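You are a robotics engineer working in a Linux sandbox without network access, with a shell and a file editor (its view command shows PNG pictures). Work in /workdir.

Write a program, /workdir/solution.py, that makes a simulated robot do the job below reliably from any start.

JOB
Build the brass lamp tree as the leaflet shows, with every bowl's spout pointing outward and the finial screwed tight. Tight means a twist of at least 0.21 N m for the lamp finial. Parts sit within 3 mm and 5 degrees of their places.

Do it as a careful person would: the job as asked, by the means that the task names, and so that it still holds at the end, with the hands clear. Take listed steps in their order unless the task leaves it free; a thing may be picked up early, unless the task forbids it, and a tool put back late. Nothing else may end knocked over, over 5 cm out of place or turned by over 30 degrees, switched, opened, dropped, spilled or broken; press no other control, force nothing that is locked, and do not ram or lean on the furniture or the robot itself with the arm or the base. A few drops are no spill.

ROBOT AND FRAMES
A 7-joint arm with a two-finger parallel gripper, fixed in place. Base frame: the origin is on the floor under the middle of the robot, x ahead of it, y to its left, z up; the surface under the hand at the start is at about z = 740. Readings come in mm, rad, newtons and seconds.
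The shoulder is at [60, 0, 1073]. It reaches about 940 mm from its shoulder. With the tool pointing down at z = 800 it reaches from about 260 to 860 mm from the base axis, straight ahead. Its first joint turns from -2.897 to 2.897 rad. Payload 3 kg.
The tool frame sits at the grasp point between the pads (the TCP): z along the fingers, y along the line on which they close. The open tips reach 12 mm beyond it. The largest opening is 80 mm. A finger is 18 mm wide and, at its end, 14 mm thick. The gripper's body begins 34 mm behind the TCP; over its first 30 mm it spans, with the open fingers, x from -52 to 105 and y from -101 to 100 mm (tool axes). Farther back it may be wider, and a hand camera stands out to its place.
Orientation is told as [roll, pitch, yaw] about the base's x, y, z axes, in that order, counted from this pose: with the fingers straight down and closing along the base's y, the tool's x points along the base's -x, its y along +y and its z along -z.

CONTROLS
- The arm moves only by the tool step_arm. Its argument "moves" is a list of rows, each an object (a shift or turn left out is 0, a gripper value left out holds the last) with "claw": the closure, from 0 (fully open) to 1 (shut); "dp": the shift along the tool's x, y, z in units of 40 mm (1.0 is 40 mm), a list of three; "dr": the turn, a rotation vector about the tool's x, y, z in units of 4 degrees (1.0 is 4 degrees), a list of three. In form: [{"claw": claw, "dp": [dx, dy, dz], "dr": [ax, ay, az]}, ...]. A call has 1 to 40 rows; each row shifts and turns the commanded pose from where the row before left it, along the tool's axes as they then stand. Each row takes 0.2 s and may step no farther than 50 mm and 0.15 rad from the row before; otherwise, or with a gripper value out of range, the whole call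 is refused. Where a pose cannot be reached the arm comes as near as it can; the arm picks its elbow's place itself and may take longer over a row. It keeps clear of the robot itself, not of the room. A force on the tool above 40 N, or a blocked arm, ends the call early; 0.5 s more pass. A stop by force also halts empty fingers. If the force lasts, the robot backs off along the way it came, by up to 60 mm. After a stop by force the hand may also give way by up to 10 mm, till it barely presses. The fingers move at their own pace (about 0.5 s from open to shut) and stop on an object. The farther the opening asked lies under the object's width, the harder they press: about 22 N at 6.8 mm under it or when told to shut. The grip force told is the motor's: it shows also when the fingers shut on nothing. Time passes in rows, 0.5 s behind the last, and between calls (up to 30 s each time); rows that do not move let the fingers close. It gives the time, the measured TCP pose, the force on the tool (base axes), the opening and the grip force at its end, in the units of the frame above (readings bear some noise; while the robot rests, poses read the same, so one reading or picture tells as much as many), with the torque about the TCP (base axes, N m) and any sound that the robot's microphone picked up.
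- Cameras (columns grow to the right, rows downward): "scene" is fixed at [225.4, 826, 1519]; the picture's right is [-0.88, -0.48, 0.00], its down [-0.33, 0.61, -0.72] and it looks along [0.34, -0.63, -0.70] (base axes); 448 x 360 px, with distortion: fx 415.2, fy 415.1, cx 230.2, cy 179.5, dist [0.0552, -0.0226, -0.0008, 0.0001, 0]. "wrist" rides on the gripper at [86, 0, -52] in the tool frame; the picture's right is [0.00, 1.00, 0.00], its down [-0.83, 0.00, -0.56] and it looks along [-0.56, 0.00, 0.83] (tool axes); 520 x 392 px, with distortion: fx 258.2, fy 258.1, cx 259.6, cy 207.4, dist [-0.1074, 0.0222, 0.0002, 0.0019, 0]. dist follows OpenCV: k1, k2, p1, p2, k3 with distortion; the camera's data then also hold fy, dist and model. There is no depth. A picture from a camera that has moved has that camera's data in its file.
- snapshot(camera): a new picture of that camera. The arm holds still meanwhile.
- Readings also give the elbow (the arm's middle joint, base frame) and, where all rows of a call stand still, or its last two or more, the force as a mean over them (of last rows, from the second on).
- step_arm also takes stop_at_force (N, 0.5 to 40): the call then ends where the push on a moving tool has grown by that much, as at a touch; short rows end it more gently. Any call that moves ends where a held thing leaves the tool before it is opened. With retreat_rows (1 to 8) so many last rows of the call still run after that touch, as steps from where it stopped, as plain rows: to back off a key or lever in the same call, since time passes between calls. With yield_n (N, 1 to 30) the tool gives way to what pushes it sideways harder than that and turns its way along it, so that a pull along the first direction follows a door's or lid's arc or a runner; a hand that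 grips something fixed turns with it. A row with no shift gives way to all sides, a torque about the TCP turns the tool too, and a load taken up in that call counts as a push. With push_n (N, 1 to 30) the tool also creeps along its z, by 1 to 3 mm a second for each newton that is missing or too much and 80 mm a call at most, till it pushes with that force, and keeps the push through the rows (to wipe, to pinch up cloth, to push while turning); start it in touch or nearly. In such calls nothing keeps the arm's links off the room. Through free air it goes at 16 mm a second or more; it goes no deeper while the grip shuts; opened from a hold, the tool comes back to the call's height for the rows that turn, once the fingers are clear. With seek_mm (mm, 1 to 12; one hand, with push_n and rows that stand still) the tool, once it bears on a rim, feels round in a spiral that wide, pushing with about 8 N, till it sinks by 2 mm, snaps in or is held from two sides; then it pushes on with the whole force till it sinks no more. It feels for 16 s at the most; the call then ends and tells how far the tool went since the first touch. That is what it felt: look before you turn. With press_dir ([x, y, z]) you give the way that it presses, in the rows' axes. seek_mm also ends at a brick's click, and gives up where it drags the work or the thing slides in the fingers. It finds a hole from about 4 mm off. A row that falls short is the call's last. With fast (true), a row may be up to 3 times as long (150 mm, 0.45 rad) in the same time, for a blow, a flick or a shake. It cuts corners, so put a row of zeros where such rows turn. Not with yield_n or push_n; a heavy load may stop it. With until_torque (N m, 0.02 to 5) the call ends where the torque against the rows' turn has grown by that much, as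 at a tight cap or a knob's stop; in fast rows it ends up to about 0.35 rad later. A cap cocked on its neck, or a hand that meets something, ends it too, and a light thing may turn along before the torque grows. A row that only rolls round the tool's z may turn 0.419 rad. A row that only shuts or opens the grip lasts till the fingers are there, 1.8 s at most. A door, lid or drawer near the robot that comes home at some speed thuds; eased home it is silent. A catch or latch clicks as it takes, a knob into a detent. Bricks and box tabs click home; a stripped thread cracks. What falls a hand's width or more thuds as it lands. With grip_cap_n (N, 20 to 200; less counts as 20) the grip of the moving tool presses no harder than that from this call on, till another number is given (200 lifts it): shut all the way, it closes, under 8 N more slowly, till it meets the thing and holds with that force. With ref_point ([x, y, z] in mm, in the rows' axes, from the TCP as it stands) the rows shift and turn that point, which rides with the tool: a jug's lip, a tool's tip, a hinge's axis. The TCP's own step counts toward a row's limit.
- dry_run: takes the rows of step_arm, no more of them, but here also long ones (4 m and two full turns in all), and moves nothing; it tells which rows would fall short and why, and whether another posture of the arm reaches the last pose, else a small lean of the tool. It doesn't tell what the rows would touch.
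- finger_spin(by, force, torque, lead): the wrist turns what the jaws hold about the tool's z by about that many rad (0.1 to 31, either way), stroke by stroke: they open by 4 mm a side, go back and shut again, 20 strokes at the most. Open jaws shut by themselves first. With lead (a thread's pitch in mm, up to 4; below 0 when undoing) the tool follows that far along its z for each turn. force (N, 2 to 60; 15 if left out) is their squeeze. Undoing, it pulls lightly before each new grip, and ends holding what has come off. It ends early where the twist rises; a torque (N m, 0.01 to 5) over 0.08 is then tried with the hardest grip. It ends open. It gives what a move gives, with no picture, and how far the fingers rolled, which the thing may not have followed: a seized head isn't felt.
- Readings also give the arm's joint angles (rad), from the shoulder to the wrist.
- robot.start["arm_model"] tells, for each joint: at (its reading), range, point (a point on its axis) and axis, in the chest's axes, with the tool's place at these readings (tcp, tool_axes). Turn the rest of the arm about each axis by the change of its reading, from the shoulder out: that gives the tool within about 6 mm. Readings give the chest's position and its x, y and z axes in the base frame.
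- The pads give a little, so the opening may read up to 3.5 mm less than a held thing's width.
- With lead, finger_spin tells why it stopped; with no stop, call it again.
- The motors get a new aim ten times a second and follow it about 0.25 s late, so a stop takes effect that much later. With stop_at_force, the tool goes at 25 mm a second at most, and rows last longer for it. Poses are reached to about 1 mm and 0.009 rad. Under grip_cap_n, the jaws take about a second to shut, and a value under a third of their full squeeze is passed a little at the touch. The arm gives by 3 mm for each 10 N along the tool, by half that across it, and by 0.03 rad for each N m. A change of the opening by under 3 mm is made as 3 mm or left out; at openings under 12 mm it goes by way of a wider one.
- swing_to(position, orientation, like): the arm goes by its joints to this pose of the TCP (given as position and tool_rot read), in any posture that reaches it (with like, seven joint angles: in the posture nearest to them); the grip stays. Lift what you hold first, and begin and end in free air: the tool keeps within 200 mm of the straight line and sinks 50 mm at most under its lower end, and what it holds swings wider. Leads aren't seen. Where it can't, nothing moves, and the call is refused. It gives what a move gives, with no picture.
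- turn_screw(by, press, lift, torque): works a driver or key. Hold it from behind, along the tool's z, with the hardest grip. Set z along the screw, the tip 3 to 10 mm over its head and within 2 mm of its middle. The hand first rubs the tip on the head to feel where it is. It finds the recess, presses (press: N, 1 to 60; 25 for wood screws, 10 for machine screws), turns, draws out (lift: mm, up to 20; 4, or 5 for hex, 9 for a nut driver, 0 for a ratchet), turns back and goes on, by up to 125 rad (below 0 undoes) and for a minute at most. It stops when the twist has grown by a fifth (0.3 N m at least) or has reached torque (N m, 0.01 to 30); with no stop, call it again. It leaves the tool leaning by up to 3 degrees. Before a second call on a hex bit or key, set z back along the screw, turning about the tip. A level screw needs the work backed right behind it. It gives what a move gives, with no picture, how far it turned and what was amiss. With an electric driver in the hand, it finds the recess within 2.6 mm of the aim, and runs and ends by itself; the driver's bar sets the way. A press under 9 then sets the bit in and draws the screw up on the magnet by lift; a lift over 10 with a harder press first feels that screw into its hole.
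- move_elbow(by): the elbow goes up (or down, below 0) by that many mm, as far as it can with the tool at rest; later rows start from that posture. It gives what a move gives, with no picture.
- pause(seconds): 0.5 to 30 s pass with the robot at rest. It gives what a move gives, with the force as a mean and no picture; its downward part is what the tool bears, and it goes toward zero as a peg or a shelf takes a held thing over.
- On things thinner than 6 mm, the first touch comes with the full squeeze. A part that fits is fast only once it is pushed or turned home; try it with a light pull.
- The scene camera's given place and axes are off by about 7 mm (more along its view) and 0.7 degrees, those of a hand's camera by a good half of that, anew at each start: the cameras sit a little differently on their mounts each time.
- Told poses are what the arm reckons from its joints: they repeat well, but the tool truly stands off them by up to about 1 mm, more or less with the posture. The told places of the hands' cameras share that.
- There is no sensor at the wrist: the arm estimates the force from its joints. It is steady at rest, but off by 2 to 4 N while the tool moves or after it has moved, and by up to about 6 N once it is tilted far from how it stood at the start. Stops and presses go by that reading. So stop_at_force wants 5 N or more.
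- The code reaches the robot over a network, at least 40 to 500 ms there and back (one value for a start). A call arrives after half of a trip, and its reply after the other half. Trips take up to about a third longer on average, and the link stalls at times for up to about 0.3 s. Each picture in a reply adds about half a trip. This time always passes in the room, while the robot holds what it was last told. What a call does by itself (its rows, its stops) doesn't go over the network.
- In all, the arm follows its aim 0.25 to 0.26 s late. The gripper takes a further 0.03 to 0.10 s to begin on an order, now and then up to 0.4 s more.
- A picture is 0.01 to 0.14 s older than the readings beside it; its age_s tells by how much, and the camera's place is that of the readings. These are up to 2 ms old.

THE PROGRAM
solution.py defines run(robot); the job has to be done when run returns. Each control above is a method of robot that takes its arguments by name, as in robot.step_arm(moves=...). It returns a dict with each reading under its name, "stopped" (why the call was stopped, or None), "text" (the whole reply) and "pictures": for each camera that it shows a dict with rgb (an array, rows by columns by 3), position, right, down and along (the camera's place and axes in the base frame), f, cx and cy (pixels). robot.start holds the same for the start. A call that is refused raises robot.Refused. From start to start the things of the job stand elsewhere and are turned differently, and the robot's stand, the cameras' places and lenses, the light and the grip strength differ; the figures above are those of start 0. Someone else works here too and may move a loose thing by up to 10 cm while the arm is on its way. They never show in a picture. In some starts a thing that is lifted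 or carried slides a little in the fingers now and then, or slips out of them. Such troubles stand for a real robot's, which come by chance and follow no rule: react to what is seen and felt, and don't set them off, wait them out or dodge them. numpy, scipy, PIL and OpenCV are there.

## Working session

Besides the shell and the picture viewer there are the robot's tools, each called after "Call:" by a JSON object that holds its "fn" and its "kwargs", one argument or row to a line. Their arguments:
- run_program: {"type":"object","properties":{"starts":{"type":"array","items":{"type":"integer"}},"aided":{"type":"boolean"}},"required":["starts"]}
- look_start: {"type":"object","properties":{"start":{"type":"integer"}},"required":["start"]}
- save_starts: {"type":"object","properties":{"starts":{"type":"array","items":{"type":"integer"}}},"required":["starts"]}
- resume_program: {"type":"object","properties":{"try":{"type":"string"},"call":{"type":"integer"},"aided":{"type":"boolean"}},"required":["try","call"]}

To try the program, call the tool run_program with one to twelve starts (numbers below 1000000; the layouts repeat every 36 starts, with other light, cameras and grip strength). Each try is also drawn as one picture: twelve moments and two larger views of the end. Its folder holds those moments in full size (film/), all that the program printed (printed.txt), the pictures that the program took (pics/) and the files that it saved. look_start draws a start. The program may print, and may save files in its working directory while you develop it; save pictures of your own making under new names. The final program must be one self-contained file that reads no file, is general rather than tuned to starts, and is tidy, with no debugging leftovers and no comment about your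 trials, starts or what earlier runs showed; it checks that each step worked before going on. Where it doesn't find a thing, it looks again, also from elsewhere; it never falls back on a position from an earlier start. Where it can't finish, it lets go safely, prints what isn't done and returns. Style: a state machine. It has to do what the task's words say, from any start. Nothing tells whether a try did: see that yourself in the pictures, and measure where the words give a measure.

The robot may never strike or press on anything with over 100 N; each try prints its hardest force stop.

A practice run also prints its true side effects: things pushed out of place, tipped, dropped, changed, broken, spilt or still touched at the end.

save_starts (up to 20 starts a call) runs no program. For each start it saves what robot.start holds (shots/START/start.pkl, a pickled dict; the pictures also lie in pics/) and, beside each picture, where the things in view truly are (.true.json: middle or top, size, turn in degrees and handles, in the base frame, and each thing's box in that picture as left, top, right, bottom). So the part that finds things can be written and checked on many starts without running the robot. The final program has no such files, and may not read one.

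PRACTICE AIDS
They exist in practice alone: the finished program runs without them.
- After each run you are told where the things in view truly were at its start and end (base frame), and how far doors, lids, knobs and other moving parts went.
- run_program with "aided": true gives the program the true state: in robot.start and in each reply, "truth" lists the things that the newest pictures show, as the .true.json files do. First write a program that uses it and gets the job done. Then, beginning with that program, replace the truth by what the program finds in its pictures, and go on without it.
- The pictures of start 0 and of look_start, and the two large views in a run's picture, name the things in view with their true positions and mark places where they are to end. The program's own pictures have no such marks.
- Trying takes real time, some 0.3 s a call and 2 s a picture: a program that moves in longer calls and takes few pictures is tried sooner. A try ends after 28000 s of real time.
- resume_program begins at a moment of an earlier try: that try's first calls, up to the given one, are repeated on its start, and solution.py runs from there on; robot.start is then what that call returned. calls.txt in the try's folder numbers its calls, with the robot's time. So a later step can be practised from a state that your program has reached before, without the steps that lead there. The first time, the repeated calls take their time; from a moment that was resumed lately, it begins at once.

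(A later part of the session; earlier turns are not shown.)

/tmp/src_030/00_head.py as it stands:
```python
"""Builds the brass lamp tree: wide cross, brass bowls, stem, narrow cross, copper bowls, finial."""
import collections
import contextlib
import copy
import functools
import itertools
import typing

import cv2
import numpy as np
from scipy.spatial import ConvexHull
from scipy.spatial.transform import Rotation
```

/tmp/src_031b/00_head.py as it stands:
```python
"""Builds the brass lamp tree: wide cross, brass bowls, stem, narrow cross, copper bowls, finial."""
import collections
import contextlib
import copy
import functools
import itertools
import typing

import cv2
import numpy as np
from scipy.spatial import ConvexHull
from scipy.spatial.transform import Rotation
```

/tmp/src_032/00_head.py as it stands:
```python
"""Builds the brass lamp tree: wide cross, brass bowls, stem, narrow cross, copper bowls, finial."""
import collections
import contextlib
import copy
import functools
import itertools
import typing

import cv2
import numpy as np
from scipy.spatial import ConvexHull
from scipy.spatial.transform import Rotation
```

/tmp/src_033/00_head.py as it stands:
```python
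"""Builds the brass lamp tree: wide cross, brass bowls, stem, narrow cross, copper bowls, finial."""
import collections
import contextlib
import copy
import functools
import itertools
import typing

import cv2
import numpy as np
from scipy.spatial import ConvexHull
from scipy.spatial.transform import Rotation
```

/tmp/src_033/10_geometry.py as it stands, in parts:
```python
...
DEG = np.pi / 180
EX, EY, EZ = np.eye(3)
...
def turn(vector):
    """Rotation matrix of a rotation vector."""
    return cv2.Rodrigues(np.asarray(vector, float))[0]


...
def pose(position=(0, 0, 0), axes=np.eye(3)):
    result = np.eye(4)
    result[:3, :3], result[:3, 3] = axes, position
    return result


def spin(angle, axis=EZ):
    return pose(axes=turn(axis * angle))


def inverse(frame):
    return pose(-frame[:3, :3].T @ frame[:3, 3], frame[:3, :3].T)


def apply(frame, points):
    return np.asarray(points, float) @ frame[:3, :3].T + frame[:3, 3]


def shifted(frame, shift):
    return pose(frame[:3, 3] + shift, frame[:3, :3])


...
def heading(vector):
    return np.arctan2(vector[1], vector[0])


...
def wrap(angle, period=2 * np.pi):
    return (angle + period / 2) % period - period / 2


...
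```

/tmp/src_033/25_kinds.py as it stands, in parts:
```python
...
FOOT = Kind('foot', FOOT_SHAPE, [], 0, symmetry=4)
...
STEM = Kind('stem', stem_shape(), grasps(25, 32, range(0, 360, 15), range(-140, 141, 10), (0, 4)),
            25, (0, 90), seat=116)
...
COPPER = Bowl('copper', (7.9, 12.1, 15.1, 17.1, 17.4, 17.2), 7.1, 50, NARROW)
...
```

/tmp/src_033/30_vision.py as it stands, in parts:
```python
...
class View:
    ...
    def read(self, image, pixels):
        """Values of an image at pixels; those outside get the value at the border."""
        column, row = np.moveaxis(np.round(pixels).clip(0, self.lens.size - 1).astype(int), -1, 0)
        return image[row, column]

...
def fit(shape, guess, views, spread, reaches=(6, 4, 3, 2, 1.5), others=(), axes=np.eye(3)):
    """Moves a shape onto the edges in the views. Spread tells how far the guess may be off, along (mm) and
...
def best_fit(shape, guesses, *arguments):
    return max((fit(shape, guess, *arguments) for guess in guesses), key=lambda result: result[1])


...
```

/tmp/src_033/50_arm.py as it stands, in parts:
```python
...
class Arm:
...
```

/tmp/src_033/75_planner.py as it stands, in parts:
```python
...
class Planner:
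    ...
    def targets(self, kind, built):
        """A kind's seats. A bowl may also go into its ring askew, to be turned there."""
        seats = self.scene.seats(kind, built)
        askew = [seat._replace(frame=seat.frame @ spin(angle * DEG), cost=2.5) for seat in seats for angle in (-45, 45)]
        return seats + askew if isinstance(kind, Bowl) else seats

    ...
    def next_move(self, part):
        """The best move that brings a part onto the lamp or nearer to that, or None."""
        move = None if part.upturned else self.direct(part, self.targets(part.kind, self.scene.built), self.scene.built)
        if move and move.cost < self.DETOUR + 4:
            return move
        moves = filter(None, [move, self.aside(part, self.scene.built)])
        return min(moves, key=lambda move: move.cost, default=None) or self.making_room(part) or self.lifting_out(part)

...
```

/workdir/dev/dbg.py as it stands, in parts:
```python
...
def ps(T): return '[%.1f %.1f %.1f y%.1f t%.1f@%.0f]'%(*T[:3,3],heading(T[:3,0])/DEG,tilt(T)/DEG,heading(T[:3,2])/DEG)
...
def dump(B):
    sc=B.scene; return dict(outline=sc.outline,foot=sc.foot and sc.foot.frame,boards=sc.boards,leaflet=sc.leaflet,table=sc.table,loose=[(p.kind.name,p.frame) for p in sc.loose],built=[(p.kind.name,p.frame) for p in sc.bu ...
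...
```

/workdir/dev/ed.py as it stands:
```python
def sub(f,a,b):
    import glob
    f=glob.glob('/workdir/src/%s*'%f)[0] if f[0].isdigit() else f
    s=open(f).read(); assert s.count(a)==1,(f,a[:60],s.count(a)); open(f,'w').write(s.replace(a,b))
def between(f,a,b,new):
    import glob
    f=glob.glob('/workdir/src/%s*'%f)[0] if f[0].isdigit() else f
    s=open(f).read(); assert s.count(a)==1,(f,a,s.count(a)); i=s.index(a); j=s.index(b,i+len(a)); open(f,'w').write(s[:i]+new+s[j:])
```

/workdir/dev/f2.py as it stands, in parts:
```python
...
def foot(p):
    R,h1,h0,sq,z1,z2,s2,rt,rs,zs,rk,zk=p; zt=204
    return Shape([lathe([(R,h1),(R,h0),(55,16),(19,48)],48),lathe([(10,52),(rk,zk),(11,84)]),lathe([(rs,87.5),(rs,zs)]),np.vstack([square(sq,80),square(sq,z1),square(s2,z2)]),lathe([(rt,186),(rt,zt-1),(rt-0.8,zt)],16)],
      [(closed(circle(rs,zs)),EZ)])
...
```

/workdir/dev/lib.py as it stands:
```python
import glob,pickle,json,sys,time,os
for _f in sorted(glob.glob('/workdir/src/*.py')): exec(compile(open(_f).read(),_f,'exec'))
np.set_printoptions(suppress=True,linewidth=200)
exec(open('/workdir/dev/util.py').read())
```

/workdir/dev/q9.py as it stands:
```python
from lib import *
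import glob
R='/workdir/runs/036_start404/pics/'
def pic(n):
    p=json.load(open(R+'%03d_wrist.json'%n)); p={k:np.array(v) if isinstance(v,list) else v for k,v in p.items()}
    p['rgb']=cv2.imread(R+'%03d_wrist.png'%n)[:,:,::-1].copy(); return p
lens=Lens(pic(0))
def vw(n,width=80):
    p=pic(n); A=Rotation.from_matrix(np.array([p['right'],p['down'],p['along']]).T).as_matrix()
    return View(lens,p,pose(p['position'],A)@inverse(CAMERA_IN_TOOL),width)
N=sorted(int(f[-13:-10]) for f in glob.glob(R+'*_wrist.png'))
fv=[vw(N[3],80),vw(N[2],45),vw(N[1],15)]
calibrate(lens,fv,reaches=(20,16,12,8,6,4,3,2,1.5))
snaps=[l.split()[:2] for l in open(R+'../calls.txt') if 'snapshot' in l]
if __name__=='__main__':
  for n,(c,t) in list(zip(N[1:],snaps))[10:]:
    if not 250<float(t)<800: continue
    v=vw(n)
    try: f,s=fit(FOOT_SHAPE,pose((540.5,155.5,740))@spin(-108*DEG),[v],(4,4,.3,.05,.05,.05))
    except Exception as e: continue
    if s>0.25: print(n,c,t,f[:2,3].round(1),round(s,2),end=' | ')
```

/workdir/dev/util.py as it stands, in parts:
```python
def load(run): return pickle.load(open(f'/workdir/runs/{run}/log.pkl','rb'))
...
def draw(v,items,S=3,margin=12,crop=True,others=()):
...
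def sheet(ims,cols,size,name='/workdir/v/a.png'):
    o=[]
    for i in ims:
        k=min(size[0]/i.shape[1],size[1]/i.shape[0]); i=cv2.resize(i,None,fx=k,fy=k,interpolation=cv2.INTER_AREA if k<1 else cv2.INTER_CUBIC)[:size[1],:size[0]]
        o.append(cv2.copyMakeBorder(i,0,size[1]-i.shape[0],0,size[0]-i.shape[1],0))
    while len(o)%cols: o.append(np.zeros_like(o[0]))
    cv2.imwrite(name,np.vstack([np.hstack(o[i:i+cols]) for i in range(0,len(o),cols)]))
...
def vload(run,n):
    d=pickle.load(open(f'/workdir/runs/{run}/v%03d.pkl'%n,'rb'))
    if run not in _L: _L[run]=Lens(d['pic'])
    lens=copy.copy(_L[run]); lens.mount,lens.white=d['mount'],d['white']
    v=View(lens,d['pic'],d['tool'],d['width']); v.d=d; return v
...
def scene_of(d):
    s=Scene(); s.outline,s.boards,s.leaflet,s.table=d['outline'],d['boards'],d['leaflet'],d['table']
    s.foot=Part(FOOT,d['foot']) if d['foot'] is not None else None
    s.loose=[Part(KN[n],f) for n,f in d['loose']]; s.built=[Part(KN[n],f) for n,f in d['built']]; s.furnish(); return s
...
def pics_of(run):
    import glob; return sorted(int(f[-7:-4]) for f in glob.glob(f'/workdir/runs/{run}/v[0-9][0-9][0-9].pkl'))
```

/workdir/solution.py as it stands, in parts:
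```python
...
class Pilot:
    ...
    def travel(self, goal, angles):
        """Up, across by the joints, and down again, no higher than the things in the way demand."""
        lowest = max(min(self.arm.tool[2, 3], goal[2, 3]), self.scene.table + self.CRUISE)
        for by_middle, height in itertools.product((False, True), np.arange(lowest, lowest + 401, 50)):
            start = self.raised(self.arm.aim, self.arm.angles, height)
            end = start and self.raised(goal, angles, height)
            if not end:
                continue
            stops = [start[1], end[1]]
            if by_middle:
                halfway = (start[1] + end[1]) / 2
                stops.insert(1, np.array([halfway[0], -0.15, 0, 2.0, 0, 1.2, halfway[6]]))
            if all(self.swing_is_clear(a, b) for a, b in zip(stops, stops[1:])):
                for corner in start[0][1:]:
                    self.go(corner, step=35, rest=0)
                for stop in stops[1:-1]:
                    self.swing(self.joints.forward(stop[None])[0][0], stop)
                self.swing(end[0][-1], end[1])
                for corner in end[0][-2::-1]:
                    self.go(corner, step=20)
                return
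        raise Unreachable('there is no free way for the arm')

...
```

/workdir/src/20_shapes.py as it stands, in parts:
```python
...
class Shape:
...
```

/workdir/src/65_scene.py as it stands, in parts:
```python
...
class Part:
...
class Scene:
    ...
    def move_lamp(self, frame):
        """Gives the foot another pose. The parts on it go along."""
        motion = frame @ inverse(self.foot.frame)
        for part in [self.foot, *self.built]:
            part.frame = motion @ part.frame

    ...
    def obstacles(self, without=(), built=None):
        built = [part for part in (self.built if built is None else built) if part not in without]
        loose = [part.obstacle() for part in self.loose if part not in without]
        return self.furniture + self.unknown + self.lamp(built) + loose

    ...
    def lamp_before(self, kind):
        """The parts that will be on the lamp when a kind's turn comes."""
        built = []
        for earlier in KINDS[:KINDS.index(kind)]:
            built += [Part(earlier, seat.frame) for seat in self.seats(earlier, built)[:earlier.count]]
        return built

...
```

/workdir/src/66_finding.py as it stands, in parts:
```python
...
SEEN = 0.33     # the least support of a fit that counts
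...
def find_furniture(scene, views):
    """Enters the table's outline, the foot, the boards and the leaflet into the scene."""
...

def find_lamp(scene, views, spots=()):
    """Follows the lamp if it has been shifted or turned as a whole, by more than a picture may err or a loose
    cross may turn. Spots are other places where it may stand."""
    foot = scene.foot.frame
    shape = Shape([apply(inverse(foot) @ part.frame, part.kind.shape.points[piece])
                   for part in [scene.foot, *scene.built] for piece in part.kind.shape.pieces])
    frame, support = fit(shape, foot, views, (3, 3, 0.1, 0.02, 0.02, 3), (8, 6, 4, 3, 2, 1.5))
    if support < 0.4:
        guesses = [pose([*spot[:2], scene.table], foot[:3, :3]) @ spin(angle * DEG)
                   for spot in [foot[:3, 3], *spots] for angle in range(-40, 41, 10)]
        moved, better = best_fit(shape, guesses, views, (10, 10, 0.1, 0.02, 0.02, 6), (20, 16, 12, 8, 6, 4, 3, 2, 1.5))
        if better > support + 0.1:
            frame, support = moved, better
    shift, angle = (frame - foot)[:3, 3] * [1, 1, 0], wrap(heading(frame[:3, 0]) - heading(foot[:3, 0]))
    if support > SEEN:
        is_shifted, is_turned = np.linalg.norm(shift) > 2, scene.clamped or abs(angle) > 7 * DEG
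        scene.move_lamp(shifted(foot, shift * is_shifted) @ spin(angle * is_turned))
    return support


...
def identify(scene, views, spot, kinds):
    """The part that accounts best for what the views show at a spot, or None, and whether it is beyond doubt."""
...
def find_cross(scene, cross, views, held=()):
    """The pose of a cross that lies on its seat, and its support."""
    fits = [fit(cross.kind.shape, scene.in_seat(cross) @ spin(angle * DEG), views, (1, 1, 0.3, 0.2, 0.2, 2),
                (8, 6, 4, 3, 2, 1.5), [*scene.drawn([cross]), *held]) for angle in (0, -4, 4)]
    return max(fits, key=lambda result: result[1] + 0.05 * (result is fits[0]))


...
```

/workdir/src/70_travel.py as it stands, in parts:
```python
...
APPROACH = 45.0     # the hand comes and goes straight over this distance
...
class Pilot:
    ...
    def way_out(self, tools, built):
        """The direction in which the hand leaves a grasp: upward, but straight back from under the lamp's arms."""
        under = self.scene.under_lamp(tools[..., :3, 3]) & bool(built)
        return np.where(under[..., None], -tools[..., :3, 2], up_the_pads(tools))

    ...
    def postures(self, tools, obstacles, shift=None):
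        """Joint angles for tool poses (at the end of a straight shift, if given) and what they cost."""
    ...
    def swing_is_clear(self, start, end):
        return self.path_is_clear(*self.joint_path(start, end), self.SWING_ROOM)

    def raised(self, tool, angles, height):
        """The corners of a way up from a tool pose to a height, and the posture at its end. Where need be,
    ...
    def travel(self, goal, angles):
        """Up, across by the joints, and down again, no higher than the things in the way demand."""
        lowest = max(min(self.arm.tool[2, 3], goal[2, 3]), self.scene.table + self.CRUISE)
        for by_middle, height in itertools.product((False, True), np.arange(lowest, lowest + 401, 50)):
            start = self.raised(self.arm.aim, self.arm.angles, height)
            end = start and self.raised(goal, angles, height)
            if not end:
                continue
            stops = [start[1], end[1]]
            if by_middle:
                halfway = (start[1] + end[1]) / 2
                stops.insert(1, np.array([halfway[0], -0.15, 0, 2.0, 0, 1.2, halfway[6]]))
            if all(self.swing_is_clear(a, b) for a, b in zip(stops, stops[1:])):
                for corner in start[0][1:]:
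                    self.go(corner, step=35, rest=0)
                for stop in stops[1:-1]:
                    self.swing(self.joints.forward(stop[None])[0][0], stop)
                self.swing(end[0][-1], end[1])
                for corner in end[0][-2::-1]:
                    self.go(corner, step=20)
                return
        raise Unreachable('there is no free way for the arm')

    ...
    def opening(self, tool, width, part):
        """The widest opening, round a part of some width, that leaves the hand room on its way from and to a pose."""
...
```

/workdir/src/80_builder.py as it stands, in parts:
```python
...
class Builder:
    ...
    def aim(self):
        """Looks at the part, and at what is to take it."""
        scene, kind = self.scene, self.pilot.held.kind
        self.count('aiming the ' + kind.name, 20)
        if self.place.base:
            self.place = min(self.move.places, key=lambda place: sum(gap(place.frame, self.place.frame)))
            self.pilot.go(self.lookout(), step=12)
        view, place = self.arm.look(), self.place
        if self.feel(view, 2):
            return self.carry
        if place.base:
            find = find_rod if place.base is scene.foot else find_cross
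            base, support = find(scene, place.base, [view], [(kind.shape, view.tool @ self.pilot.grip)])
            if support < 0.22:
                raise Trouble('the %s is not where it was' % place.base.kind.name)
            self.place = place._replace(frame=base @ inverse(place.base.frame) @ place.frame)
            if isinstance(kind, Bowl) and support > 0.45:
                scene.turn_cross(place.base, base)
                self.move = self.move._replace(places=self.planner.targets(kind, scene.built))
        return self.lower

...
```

```bash
cd /workdir; sed -n '200,230p' src/75_planner.py; cd dev; cat > q11.py <<'E'
exec(open('q9.py').read().split("if __name__")[0].replace('036_start404','036_start384'))
st=pickle.load(open('/workdir/shots/24/start.pkl','rb'))
class Rb:
    start=st
    class Refused(Exception): pass
arm=Arm(Rb()); arm.lens=lens
sc=Scene(); sc.foot=Part(FOOT,pose((627,83,740))@spin(50*DEG)); sc.table=740.
sc.built=sc.lamp_before(STEM)
views=[vw(n) for n in (455,458,462,465,468,471,474)]
find_furniture(sc,views); print('leaflet',ps(sc.leaflet),[ps(b) for b in sc.boards], ps(sc.foot.frame))
part,sure=identify(sc,[vw(n) for n in (498,502)],np.array([727,56,756.]),[STEM]); print(ps(part.frame),part.middle,part.support,sure)
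sc.loose=[part]
pickle.dump(dict(outline=sc.outline,boards=sc.boards,leaflet=sc.leaflet,table=sc.table,foot=sc.foot.frame,loose=[(p.kind.name,p.frame) for p in sc.loose],built=[(p.kind.name,p.frame) for p in sc.built]),open('/tmp/s384.pkl','wb'))
pil=Pilot(arm,sc); pl=Planner(pil)
t=time.time(); mv=pl.next_move(part); print(time.time()-t, mv and (mv.cost,mv.hold.width,len(mv.places),mv.places[0].base))
tool=part.frame@mv.hold.tool; out=pil.way_out(tool,sc.built); print(tool.round(2),out)
arm.width=pil.opening(tool,mv.hold.width,part); goal=shifted(tool,out*APPROACH); print(arm.width,goal[:3,3])
ang,c=pil.postures([goal],sc.obstacles()); print(ang.round(2),c)
for h in np.arange(865,1270,50):
    e=pil.raised(goal,ang[0],h); s=pil.raised(arm.aim,arm.angles,h)
    print(h,e and [c[:3,3].round() for c in e[0]], e and s and pil.swing_is_clear(s[1],e[1]))
E
time python q11.py
```

```text
        if move and move.cost < self.DETOUR + 4:
            return move
        moves = filter(None, [move, self.aside(part, self.scene.built)])
        return min(moves, key=lambda move: move.cost, default=None) or self.making_room(part) or self.lifting_out(part)

    def clearing(self, part):
        """A move that takes a part away from where the growing lamp would hem it in, or None if there is no need."""
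        if np.linalg.norm((part.middle - self.scene.foot.middle)[:2]) > 260:
            return None
        later = self.scene.lamp_before(part.kind)
        awkward = part.upturned or self.scene.under_lamp(part.middle)
        stay = None if awkward else self.direct(part, self.targets(part.kind, later), later)
        if stay and stay.cost < self.DETOUR + 3:
            return None
        move = self.aside(part, later)
        if stay:
            return move if move and move.cost < stay.cost + 1 else None
        return move or self.making_room(part) or self.lifting_out(part)


leaflet [851.6 17.3 740.1 yaw -2.5 tilt 27.0@-3] ['[655.4 377.2 756.2 yaw 0.4 tilt 0.1@93]', '[659.2 -241.6 756.2 yaw 1.6 tilt 0.0@-66]'] [627.0 83.0 740.0 yaw 50.0 tilt 0.0@0]
[750.7 46.2 755.7 yaw -24.3 tilt 90.5@156] [727.94121101  56.47732616 755.45153005] 0.4517337457705756 True
0.46398210525512695 (np.float64(2.8105990965011762), 32, 48, <lib.Part object at 0x7f3a64d45940>)
[[ -0.79   0.41  -0.45 729.73]
 [  0.36   0.91   0.2   55.67]
 [  0.49   0.    -0.87 758.93]
 [  0.     0.     0.     1.  ]] [ 0.44842072 -0.2025308   0.8705746 ]
48 [749.91382632  46.55331699 798.10968541]
[[-0.04  1.19  0.09  0.85  0.13  1.58  0.41]] [0.20196411]
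865 [array([750.,  47., 798.]), array([750.,  47., 865.])] False
915 [array([750.,  47., 798.]), array([750.,  47., 915.])] True
965 [array([750.,  47., 798.]), array([750.,  47., 965.])] True
1015 None None
1065 None None
1115 None None
1165 None None
1215 None None
1265 None None
real	0m10.366s
user	0m10.071s
sys	0m0.639s
```

```bash
cd /workdir; python - <<'E'
exec(open('dev/ed.py').read())
sub('70','''        for by_middle, height in itertools.product((False, True), np.arange(lowest, lowest + 401, 50)):
            start = self.raised(self.arm.aim, self.arm.angles, height)
            end = start and self.raised(goal, angles, height)
            if not end:
                continue
            stops = [start[1], end[1]]
''','''        heights = np.arange(lowest, lowest + 401, 50)
        rise = functools.cache(lambda height: self.raised(self.arm.aim, self.arm.angles, height))
        fall = functools.cache(lambda height: self.raised(goal, angles, height))
        even, uneven = list(zip(heights, heights)), sorted(itertools.permutations(heights, 2), key=sum)
        routes = [(by_middle, *pair) for pairs in (even, uneven) for by_middle in (False, True) for pair in pairs]
        for by_middle, first, last in routes:
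            start = rise(first)
            end = start and fall(last)
            if not end:
                continue
            stops = [start[1], end[1]]
''')
E
head -20 src/00_head.py | grep import; python -V; cd dev; cat > q12.py <<'E'
exec(open('q9.py').read().split("if __name__")[0].replace('036_start404','036_start384'))
st=pickle.load(open('/workdir/shots/24/start.pkl','rb'))
class Rb:
    start=st
    class Refused(Exception): pass
arm=Arm(Rb()); arm.lens=lens
sc=scene_of(pickle.load(open('/tmp/s384.pkl','rb'))); part=sc.loose[0]
pil=Pilot(arm,sc); pl=Planner(pil)
mv=pl.next_move(part); tool=part.frame@mv.hold.tool; out=pil.way_out(tool,sc.built)
arm.width=pil.opening(tool,mv.hold.width,part); goal=shifted(tool,out*APPROACH)
ang,c=pil.postures([goal],sc.obstacles())
for n in (498,502,505,539,542,546,549):
    T=vw(n).tool; a,c=pil.postures([T],sc.obstacles()); arm.aim=arm.tool=T; arm.angles=a[0]
    print(n,ps(T),a.round(2),c,[int(pil.raised(T,a[0],h) is not None) for h in np.arange(865,1270,50)])
    log=[]; pil.go=lambda g,**k:log.append(('go',g[:3,3].round().tolist())); pil.swing=lambda g,a:log.append(('sw',g[:3,3].round().tolist()))
    t=time.time()
    try: pil.travel(goal,ang[0])
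    except Trouble as e: log.append(str(e))
    print('   ',round(time.time()-t,1),log)
E
grep -q functools ../src/00_head.py || sed -i 's/^import itertools/import functools\nimport itertools/' ../src/00_head.py; python q12.py
```

```text
import collections
import contextlib
import copy
import functools
import itertools
import typing
import cv2
import numpy as np
from scipy.spatial import ConvexHull
from scipy.spatial.transform import Rotation
Python 3.13.15
498 [763.4 70.0 856.6 yaw 19.9 tilt 169.4@-160] [[-0.16  0.89  0.38  1.3  -0.36  1.2  -3.2 ]] [0.08536059] [1, 1, 1, 1, 1, 1, 1, 1, 1]
    0.1 [('go', [763.0, 70.0, 915.0]), ('sw', [750.0, 47.0, 915.0]), ('go', [750.0, 47.0, 798.0])]
502 [614.7 82.2 954.5 yaw 0.1 tilt 157.6@-0] [[ 0.18  0.1  -0.05  2.43 -0.21  0.24 -2.81]] [0.00498465] [1, 1, 1, 1, 1, 1, 1, 1, 1]
    2.0 [('go', [615.0, 82.0, 965.0]), ('sw', [592.0, 36.0, 1173.0]), ('sw', [750.0, 47.0, 965.0]), ('go', [750.0, 47.0, 798.0])]
505 [619.8 79.3 955.4 yaw -160.0 tilt 166.0@-160] [[ 0.16  0.31 -0.01  1.92 -0.05  1.15 -0.17]] [0.00027622] [1, 1, 1, 1, 1, 1, 1, 1, 1]
    2.2 [('go', [620.0, 79.0, 1015.0]), ('sw', [750.0, 47.0, 915.0]), ('go', [750.0, 47.0, 798.0])]
539 [751.9 37.0 905.1 yaw -19.9 tilt 164.3@159] [[ 0.01  0.79  0.02  1.28  0.09  1.33 -2.8 ]] [0.00091703] [1, 1, 1, 1, 1, 1, 1, 1, 1]
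    0.1 [('sw', [750.0, 47.0, 915.0]), ('go', [750.0, 47.0, 798.0])]
542 [728.5 167.0 905.5 yaw 39.8 tilt 163.9@-140] [[-0.16  0.89  0.65  1.28 -0.59  1.43 -3.29]] [0.28744839] [1, 1, 1, 1, 1, 1, 1, 1, 1]
    0.1 [('sw', [750.0, 47.0, 915.0]), ('go', [750.0, 47.0, 798.0])]
546 [614.5 82.8 955.0 yaw 0.1 tilt 157.8@-0] [[ 0.18  0.1  -0.04  2.43 -0.2   0.24 -2.82]] [0.00454186] [1, 1, 1, 1, 1, 1, 1, 1, 1]
    2.2 [('go', [615.0, 83.0, 965.0]), ('sw', [592.0, 36.0, 1173.0]), ('sw', [750.0, 47.0, 965.0]), ('go', [750.0, 47.0, 798.0])]
549 [620.5 80.0 955.2 yaw -160.0 tilt 165.9@-161] [[ 0.16  0.32 -0.01  1.92 -0.05  1.15 -0.17]] [0.0002352] [1, 1, 1, 1, 1, 1, 1, 1, 1]
    2.8 [('go', [621.0, 80.0, 1015.0]), ('sw', [750.0, 47.0, 915.0]), ('go', [750.0, 47.0, 798.0])]
```

```bash
cd /workdir; python - <<'E'
exec(open('dev/ed.py').read())
sub('66','''def find_lamp(scene, views, spots=()):
    """Follows the lamp if it has been shifted or turned as a whole, by more than a picture may err or a loose
    cross may turn. Spots are other places where it may stand."""
    foot = scene.foot.frame
    shape = Shape([apply(inverse(foot) @ part.frame, part.kind.shape.points[piece])
                   for part in [scene.foot, *scene.built] for piece in part.kind.shape.pieces])
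''','''def lamp_shape(scene):
    """The foot and all that is on it, as one shape in the foot's frame."""
    return Shape([apply(inverse(scene.foot.frame) @ part.frame, part.kind.shape.points[piece])
                  for part in [scene.foot, *scene.built] for piece in part.kind.shape.pieces])


def find_lamp(scene, views, spots=()):
    """Follows the lamp if it has been shifted or turned as a whole, by more than a picture may err or a loose
    cross may turn. Spots are other places where it may stand."""
    foot, shape = scene.foot.frame, lamp_shape(scene)
''')
E
cd dev; cat > q13.py <<'E'
exec(open('q9.py').read().split("if __name__")[0])
def chk(sc,v,held):
    shape,foot=lamp_shape(sc),sc.foot.frame
    f0,s0=fit(shape,foot,[v],(1,1,.1,.02,.02,1),(3,2,1.5),held)
    f,s=fit(shape,foot,[v],(5,5,.1,.02,.02,5),(14,11,8,6,4,3,2,1.5),held)
    return np.linalg.norm((f-foot)[:2,3]),wrap(heading(f[:3,0])-heading(foot[:3,0]))/DEG,s,s0
sc=Scene(); sc.foot=Part(FOOT,pose((542.4,152.3,740))@spin(-108*DEG)); sc.table=740.; sc.built=sc.lamp_before(COPPER)
v=vw(393,44); v0=vw(387,44)
g,s=best_fit(COPPER.shape,[pose((449+dx,-44,z))@spin(a*DEG)@spin(t*DEG,EX) for dx in (-5,0,5) for z in (790,796,802) for a in (-215,-125,145,) for t in (-25,0,25)],[v0],(4,4,4,10,10,10),(14,10,8,6,4,3,2,1.5)); print(ps(g),s)
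held=[(COPPER.shape,v.tool@inverse(v0.tool)@g)]
t=time.time(); print('393',np.round(chk(sc,v,held),2),time.time()-t); f,s=find_cross(sc,sc.built[-1],[v],held); print(ps(f),s,ps(sc.built[-1].frame))
print('405',np.round(chk(sc,vw(405,52),[]),2))
import copy as cp
s2=cp.deepcopy(sc); find_lamp(s2,[vw(407,52),vw(410,52)]); print(ps(s2.foot.frame))
import glob,multiprocessing as mp
runs=[r.split('/')[-1] for r in sorted(glob.glob('/workdir/runs/03[23]_*'))]
d=vload(runs[0],60).d; print(d.keys(), os.cpu_count())
E
python q13.py; cat mkd.sh; grep -n "pickle.dump" -B8 dbg*.py | head -40
```

```text
[435.1 -35.1 798.7 yaw -130.0 tilt 55.1@-36] 0.3572712204917868
393 [ 3.39 -4.36  0.27  0.19] 0.0782632827758789
[541.8 152.2 906.1 yaw -63.1 tilt 0.0@172] 0.23405735734719071 [542.4 152.3 906.0 yaw -63.0 tilt 0.0@0]
405 [ 5.7  -5.93  0.6   0.16]
[539.7 157.5 740.0 yaw -108.0 tilt 0.0@0]
dict_keys(['pic', 'tool', 'width', 'mount', 'white', 'state', 'truth', 'held', 'scene']) 2
#!/bin/bash
cd /workdir; cat src/*.py dev/dbg.py $1 > solution.py; python -m pyflakes solution.py 2>/dev/null | grep -v redefinition; python -c "import solution"
12-        f=getattr(s.r,n)
13-        def call(**k):
14-            G.calls+=1
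15-            try: r=f(**k)
16-            except s.Refused as e: say('     refused',n,str(e)[:90]); raise
17-            if n=='snapshot':
18-                B=G.B; G.pics+=1
19-                d=dict(pic=r['pictures']['wrist'],tool=B.arm.tool,width=B.arm.width,mount=B.arm.lens.mount,white=B.arm.lens.white,state=G.state,truth=r.get('truth'),held=B.pilot.held and (B.pilot.held.kind.name,B.pilot.grip),scene=dump(B))
20:                pickle.dump(d,open('v%03d.pkl'%G.pics,'wb')); G.truth=r.get('truth')
--
27-            return r
28-        return call
29-def dump(B):
30-    sc=B.scene; return dict(outline=sc.outline,foot=sc.foot and sc.foot.frame,boards=sc.boards,leaflet=sc.leaflet,table=sc.table,loose=[(p.kind.name,p.frame) for p in sc.loose],built=[(p.kind.name,p.frame) for p in sc.built],start={k:v for k,v in B.arm.robot.start.items() if k not in('pictures','truth')})
31-def _state(name):
32-    f=getattr(Builder,name)
33-    def g(s):
34-        G.state=name; t0=time.process_time(); n0=G.pics; c0=G.calls; L0=list(s.scene.loose)
35:        if name=='choose': pickle.dump(dict(dump(s),mount=s.arm.lens.mount,white=s.arm.lens.white,ahead=s.ahead,tight=s.tight,inspected=s.inspected,claw=s.arm.claw),open('state_%d.pkl'%G.calls,'wb'))
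```

```bash
cd /workdir/dev; cat >> q13.py <<'E'
sh=lamp_shape(sc); F1=pose((539,157.7,740))@spin(-114*DEG)
def ov(v,F): return draw(v,[(p.kind.shape,F@inverse(sc.foot.frame)@p.frame) for p in [sc.foot]+sc.built],S=3)
sheet([ov(v,sc.foot.frame),ov(v,F1),ov(vw(405,52),F1),ov(vw(373,45),sc.foot.frame)],2,(760,560))
def job(run):
    out=[]
    for n in pics_of(run):
        d=pickle.load(open(f'/workdir/runs/{run}/v%03d.pkl'%n,'rb'))
        if d['state']!='aim' or not d['held'] or not d['scene']['built']: continue
        v=vload(run,n); s=scene_of(d['scene'])
        if np.linalg.norm((v.tool-s.foot.frame)[:2,3])>170 or v.tool[2,3]<850: continue
        out.append((run,n,d['held'][0],*np.round(chk(s,v,[(KN[d['held'][0]].shape,v.tool@d['held'][1])]),2)))
    return out
if __name__=='__main__':
    res=[r for run in runs for r in job(run)]
    A=np.array([r[3:] for r in res]); print(len(res),'shift pct',np.percentile(A[:,0],[50,90,99]),'ang',np.percentile(abs(A[:,1]),[50,90,99]),'s',np.percentile(A[:,2],[1,10,50]))
    for r in res:
        if r[3]>2.3 or abs(r[4])>3 or r[5]-r[6]>.07: print(r[0],r[1],r[2],*map(float,r[3:]))
E
time python q13.py | tail -n +6
```

```text
dict_keys(['pic', 'tool', 'width', 'mount', 'white', 'state', 'truth', 'held', 'scene']) 2
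269 shift pct [0.4    0.782  1.1264] ang [0.22   0.954  1.7028] s [0.38  0.468 0.67 ]
032_start228 115 brass bowl 0.52 -0.39 0.6 0.51
033_start260 79 brass bowl 0.12 1.73 0.57 0.49
033_start274 146 finial 0.61 -0.63 0.45 0.33
033_start286 111 finial 1.14 0.48 0.43 0.34
real	0m47.406s
user	0m43.971s
sys	0m2.126s
```

View /workdir/v/a.png

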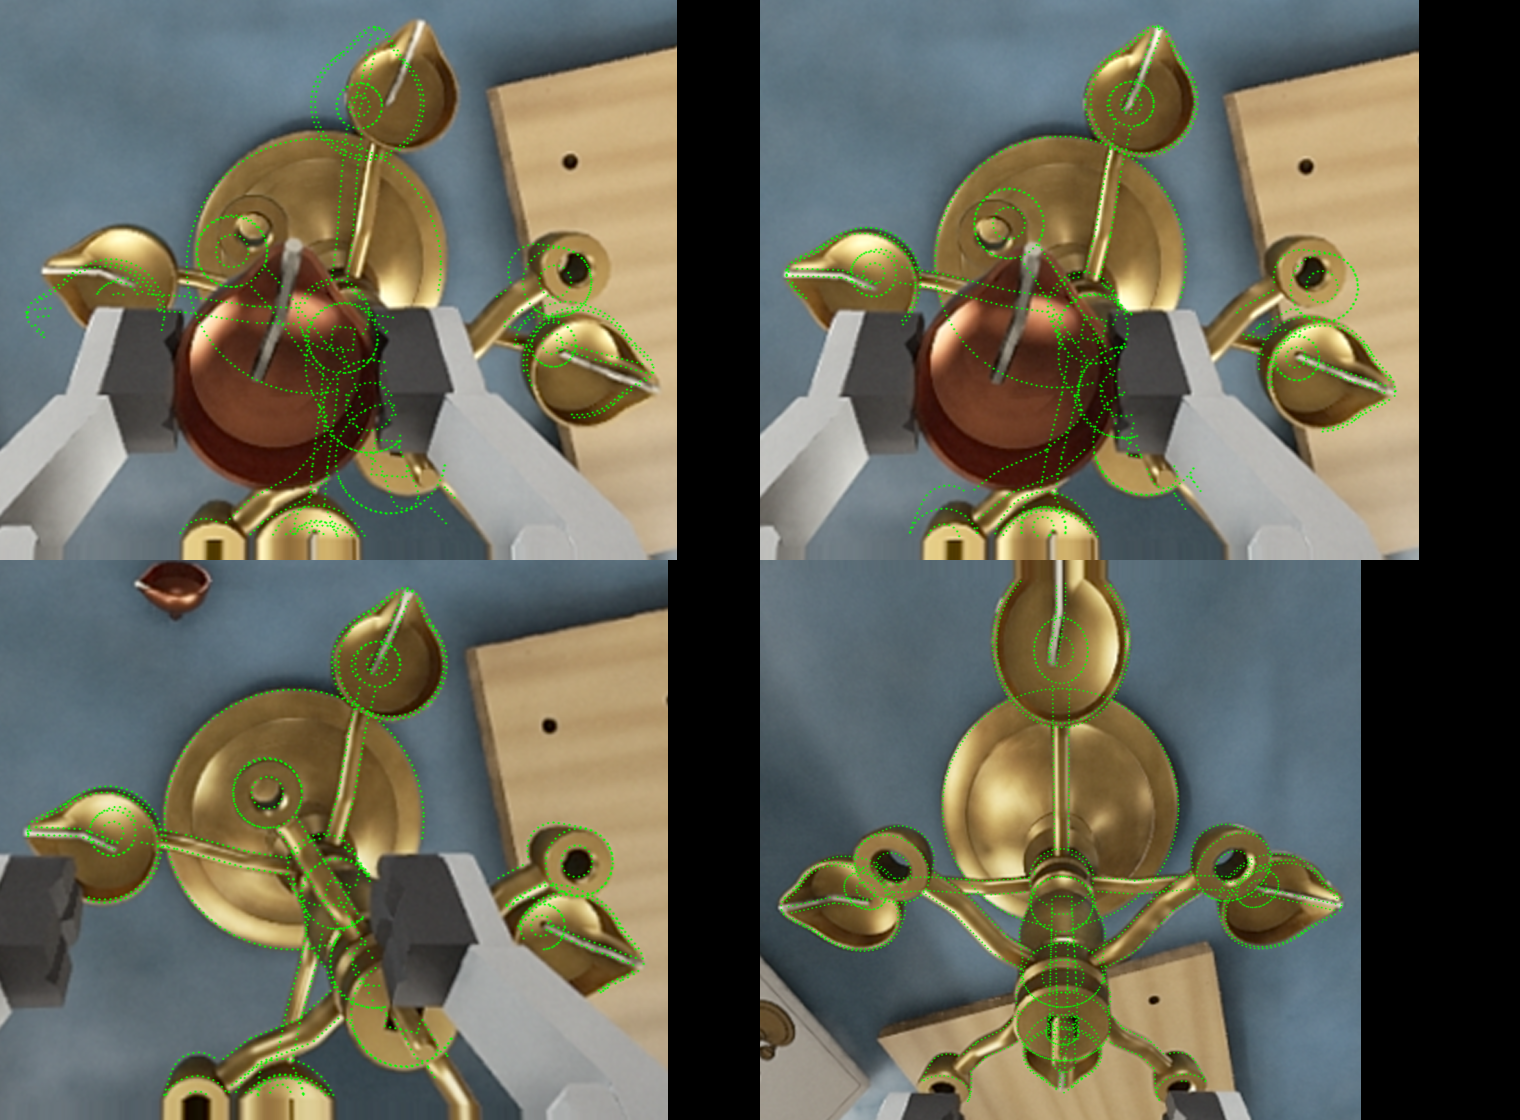

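```bash
cd /workdir; python - <<'E'
exec(open('dev/ed.py').read())
sub('66','''def lamp_shape(scene):
    """The foot and all that is on it, as one shape in the foot's frame."""
    return Shape([apply(inverse(scene.foot.frame) @ part.frame, part.kind.shape.points[piece])
                  for part in [scene.foot, *scene.built] for piece in part.kind.shape.pieces])


def find_lamp(scene, views, spots=()):
    """Follows the lamp if it has been shifted or turned as a whole, by more than a picture may err or a loose
    cross may turn. Spots are other places where it may stand."""
    foot, shape = scene.foot.frame, lamp_shape(scene)
    frame, support = fit(shape, foot, views, (3, 3, 0.1, 0.02, 0.02, 3), (8, 6, 4, 3, 2, 1.5))
''','''def find_lamp(scene, views, spots=(), held=()):
    """Follows the lamp if it has moved as a whole, and tells whether it has. A small shift may be a picture's error,
    and a small turn without a shift that of the loose crosses. Spots are other places where it may stand."""
    foot = scene.foot.frame
    shape = Shape([apply(inverse(foot) @ part.frame, part.kind.shape.points[piece])
                   for part in [scene.foot, *scene.built] for piece in part.kind.shape.pieces])
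    frame, support = fit(shape, foot, views, (3, 3, 0.1, 0.02, 0.02, 3), (8, 6, 4, 3, 2, 1.5), held)
''')
sub('66','''        moved, better = best_fit(shape, guesses, views, (10, 10, 0.1, 0.02, 0.02, 6), (20, 16, 12, 8, 6, 4, 3, 2, 1.5))
''','''        moved, better = best_fit(shape, guesses, views, (10, 10, 0.1, 0.02, 0.02, 6),
                                 (20, 16, 12, 8, 6, 4, 3, 2, 1.5), held)
''')
sub('66','''    if support > SEEN:
        is_shifted, is_turned = np.linalg.norm(shift) > 2, scene.clamped or abs(angle) > 7 * DEG
        scene.move_lamp(shifted(foot, shift * is_shifted) @ spin(angle * is_turned))
''','''    is_shifted = support > SEEN and np.linalg.norm(shift) > 2
    is_turned = support > SEEN and (scene.clamped or np.linalg.norm(shift) > 3 or abs(angle) > 7 * DEG)
    scene.move_lamp(shifted(foot, shift * is_shifted) @ spin(angle * is_turned))
    return is_shifted or is_turned
''')
sub('80','''        if place.base:
            find = find_rod if place.base is scene.foot else find_cross
            base, support = find(scene, place.base, [view], [(kind.shape, view.tool @ self.pilot.grip)])
''','''        held = [(kind.shape, view.tool @ self.pilot.grip)]
        if place.base and scene.built and find_lamp(scene, [view], held=held):
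            self.move, self.inspected = self.move._replace(places=self.planner.targets(kind, scene.built)), False
            return self.carry
        if place.base:
            find = find_rod if place.base is scene.foot else find_cross
            base, support = find(scene, place.base, [view], held)
''')
E
grep -n "^def best_fit" -A6 src/30_vision.py; grep -n "^def fit" -A3 src/30_vision.py; grep -n "clamped" src/*.py | cut -c1-150; cd dev; cat > q14.py <<'E'
exec(open('q9.py').read().split("if __name__")[0])
import glob
def fresh():
    sc=Scene(); sc.foot=Part(FOOT,pose((542.4,152.3,740))@spin(-108*DEG)); sc.table=740.; sc.built=sc.lamp_before(COPPER); return sc
v=vw(393,44)
g,s=best_fit(COPPER.shape,[pose(v.tool[:3,3]+[dx,0,dz])@spin(a*DEG) for dx in (-6,0,6) for dz in (-20,-14,-8) for a in range(0,360,45)],[v],(4,4,4,5,5,10),(14,10,8,6,4,3,2,1.5)); print('held',ps(g),s)
sc=fresh(); held=[(COPPER.shape,g)]
print(find_lamp(sc,[v],held=held),ps(sc.foot.frame)); print(find_lamp(sc,[v],held=held),ps(sc.foot.frame)); f,s=find_cross(sc,sc.built[-1],[v],held); print(ps(f),s)
sc=fresh(); print(find_lamp(sc,[vw(407,52),vw(410,52)]),ps(sc.foot.frame))
cnt=collections.Counter(); T=[]
for run in [r.split('/')[-1] for r in sorted(glob.glob('/workdir/runs/03[23]_*'))]:
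    for n in pics_of(run):
        d=pickle.load(open(f'/workdir/runs/{run}/v%03d.pkl'%n,'rb'))
        if d['state']!='aim' or not d['held'] or not d['scene']['built']: continue
        v=vload(run,n); s=scene_of(d['scene'])
        if np.linalg.norm((v.tool-s.foot.frame)[:2,3])>170 or v.tool[2,3]<850: continue
        f0=s.foot.frame; t=time.time(); m=bool(find_lamp(s,[v],held=[(KN[d['held'][0]].shape,v.tool@d['held'][1])])); T.append(time.time()-t); cnt[m]+=1
        if m: print(run,n,dps(s.foot.frame,f0))
print(cnt,max(T))
E
time python q14.py
```

```text
214:def best_fit(shape, guesses, *arguments):
215-    return max((fit(shape, guess, *arguments) for guess in guesses), key=lambda result: result[1])
216-
217-
218-def calibrate(lens, finger_views, foot_views=(), foot=None, reaches=(4, 3, 2, 1.5, 1.5)):
219-    """Finds how the camera sits on its mount from the fingers, and from the foot, whose pose it refines."""
220-    trust = np.diag(np.array([5, 5, 5, DEG, DEG, DEG, 20, 20, 2, 20 * DEG]) ** -2.0)
193:def fit(shape, guess, views, spread, reaches=(6, 4, 3, 2, 1.5), others=(), axes=np.eye(3)):
194-    """Moves a shape onto the edges in the views. Spread tells how far the guess may be off, along (mm) and
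195-    about (degrees) the axes. Gives the pose and the share of the outline that the pictures bear out."""
196-    both = np.kron(np.eye(2), axes)
src/65_scene.py:45:        self.clamped = False                      # whether the finial holds the crosses fast
src/66_finding.py:107:    is_turned = support > SEEN and (scene.clamped or np.linalg.norm(shift) > 3 or abs(angle) > 7 * DEG)
src/80_builder.py:339:        if abs(vector[2]) * cross.kind.span > 0.6 and not self.scene.clamped:
src/80_builder.py:434:            if len(bowls) == kind.count and not scene.clamped and stray > RING_ERROR * self.lenience:
src/80_builder.py:474:        scene.clamped, self.twist_felt, left = True, False, 2 * np.pi * self.turns_left(finial)
held [499.1 131.6 947.1 yaw 134.2 tilt 6.4@129] 0.35964717478789326
True [538.9 157.1 740.0 yaw -113.9 tilt 0.0@0]
False [538.9 157.1 740.0 yaw -113.9 tilt 0.0@0]
[539.1 157.4 906.1 yaw -64.2 tilt 0.1@157] 0.6240614559492508
True [539.7 157.5 740.0 yaw -113.8 tilt 0.0@0]
Counter({False: 269}) 1.9000639915466309
real	0m39.293s
user	0m38.705s
sys	0m0.880s
```

```bash
cd /workdir; python - <<'E'
exec(open('dev/ed.py').read())
sub('66','''    return is_shifted or is_turned
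''','''    return is_shifted or is_turned and abs(angle) > 3 * DEG
''')
sub('70','''        """Up, across by the joints, and down again, no higher than the things in the way demand."""
''','''        """Up, across by the joints, and down again, no higher than the things in the way demand. Where no level
        way is free, the two ends may be at different heights."""
''')
E
cat src/*.py > solution.py; python -c "import solution; print('ok')"; python -m pyflakes solution.py 2>&1 | head; awk 'length>120' solution.py | wc -l; diff /tmp/final_036.py solution.py; grep -n "open(\|pickle\|truth\|print(" solution.py
```

```text
ok
python3.13: No module named pyflakes
0
1156,1158c1156,1158
< def find_lamp(scene, views, spots=()):
<     """Follows the lamp if it has been shifted or turned as a whole, by more than a picture may err or a loose
<     cross may turn. Spots are other places where it may stand."""
---
> def find_lamp(scene, views, spots=(), held=()):
>     """Follows the lamp if it has moved as a whole, and tells whether it has. A small shift may be a picture's error,
>     and a small turn without a shift that of the loose crosses. Spots are other places where it may stand."""
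1162c1162
<     frame, support = fit(shape, foot, views, (3, 3, 0.1, 0.02, 0.02, 3), (8, 6, 4, 3, 2, 1.5))
---
>     frame, support = fit(shape, foot, views, (3, 3, 0.1, 0.02, 0.02, 3), (8, 6, 4, 3, 2, 1.5), held)
1166c1166,1167
<         moved, better = best_fit(shape, guesses, views, (10, 10, 0.1, 0.02, 0.02, 6), (20, 16, 12, 8, 6, 4, 3, 2, 1.5))
---
>         moved, better = best_fit(shape, guesses, views, (10, 10, 0.1, 0.02, 0.02, 6),
>                                  (20, 16, 12, 8, 6, 4, 3, 2, 1.5), held)
1170,1172c1171,1174
<     if support > SEEN:
<         is_shifted, is_turned = np.linalg.norm(shift) > 2, scene.clamped or abs(angle) > 7 * DEG
<         scene.move_lamp(shifted(foot, shift * is_shifted) @ spin(angle * is_turned))
---
>     is_shifted = support > SEEN and np.linalg.norm(shift) > 2
>     is_turned = support > SEEN and (scene.clamped or np.linalg.norm(shift) > 3 or abs(angle) > 7 * DEG)
>     scene.move_lamp(shifted(foot, shift * is_shifted) @ spin(angle * is_turned))
>     return is_shifted or is_turned and abs(angle) > 3 * DEG
1479c1481,1482
<         """Up, across by the joints, and down again, no higher than the things in the way demand."""
---
>         """Up, across by the joints, and down again, no higher than the things in the way demand. Where no level
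>         way is free, the two ends may be at different heights."""
1481,1483c1484,1491
<         for by_middle, height in itertools.product((False, True), np.arange(lowest, lowest + 401, 50)):
<             start = self.raised(self.arm.aim, self.arm.angles, height)
<             end = start and self.raised(goal, angles, height)
---
>         heights = np.arange(lowest, lowest + 401, 50)
>         rise = functools.cache(lambda height: self.raised(self.arm.aim, self.arm.angles, height))
>         fall = functools.cache(lambda height: self.raised(goal, angles, height))
>         even, uneven = list(zip(heights, heights)), sorted(itertools.permutations(heights, 2), key=sum)
>         routes = [(by_middle, *pair) for pairs in (even, uneven) for by_middle in (False, True) for pair in pairs]
>         for by_middle, first, last in routes:
>             start = rise(first)
>             end = start and fall(last)
2135a2144,2147
>         held = [(kind.shape, view.tool @ self.pilot.grip)]
>         if place.base and scene.built and find_lamp(scene, [view], held=held):
>             self.move, self.inspected = self.move._replace(places=self.planner.targets(kind, scene.built)), False
>             return self.carry
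2138c2150
<             base, support = find(scene, place.base, [view], [(kind.shape, view.tool @ self.pilot.grip)])
---
>             base, support = find(scene, place.base, [view], held)
2364:        print('The lamp tree is built,', 'and its finial is tight.' if self.tight else 'but its finial is not tight.')
2388:        print('Not finished: gave up %s.' % reason)
2389:        print('Not mounted:', ', '.join('%d x %s' % item for item in missing if item[0]) or 'nothing')
2391:            print('The finial is not screwed tight.')
```

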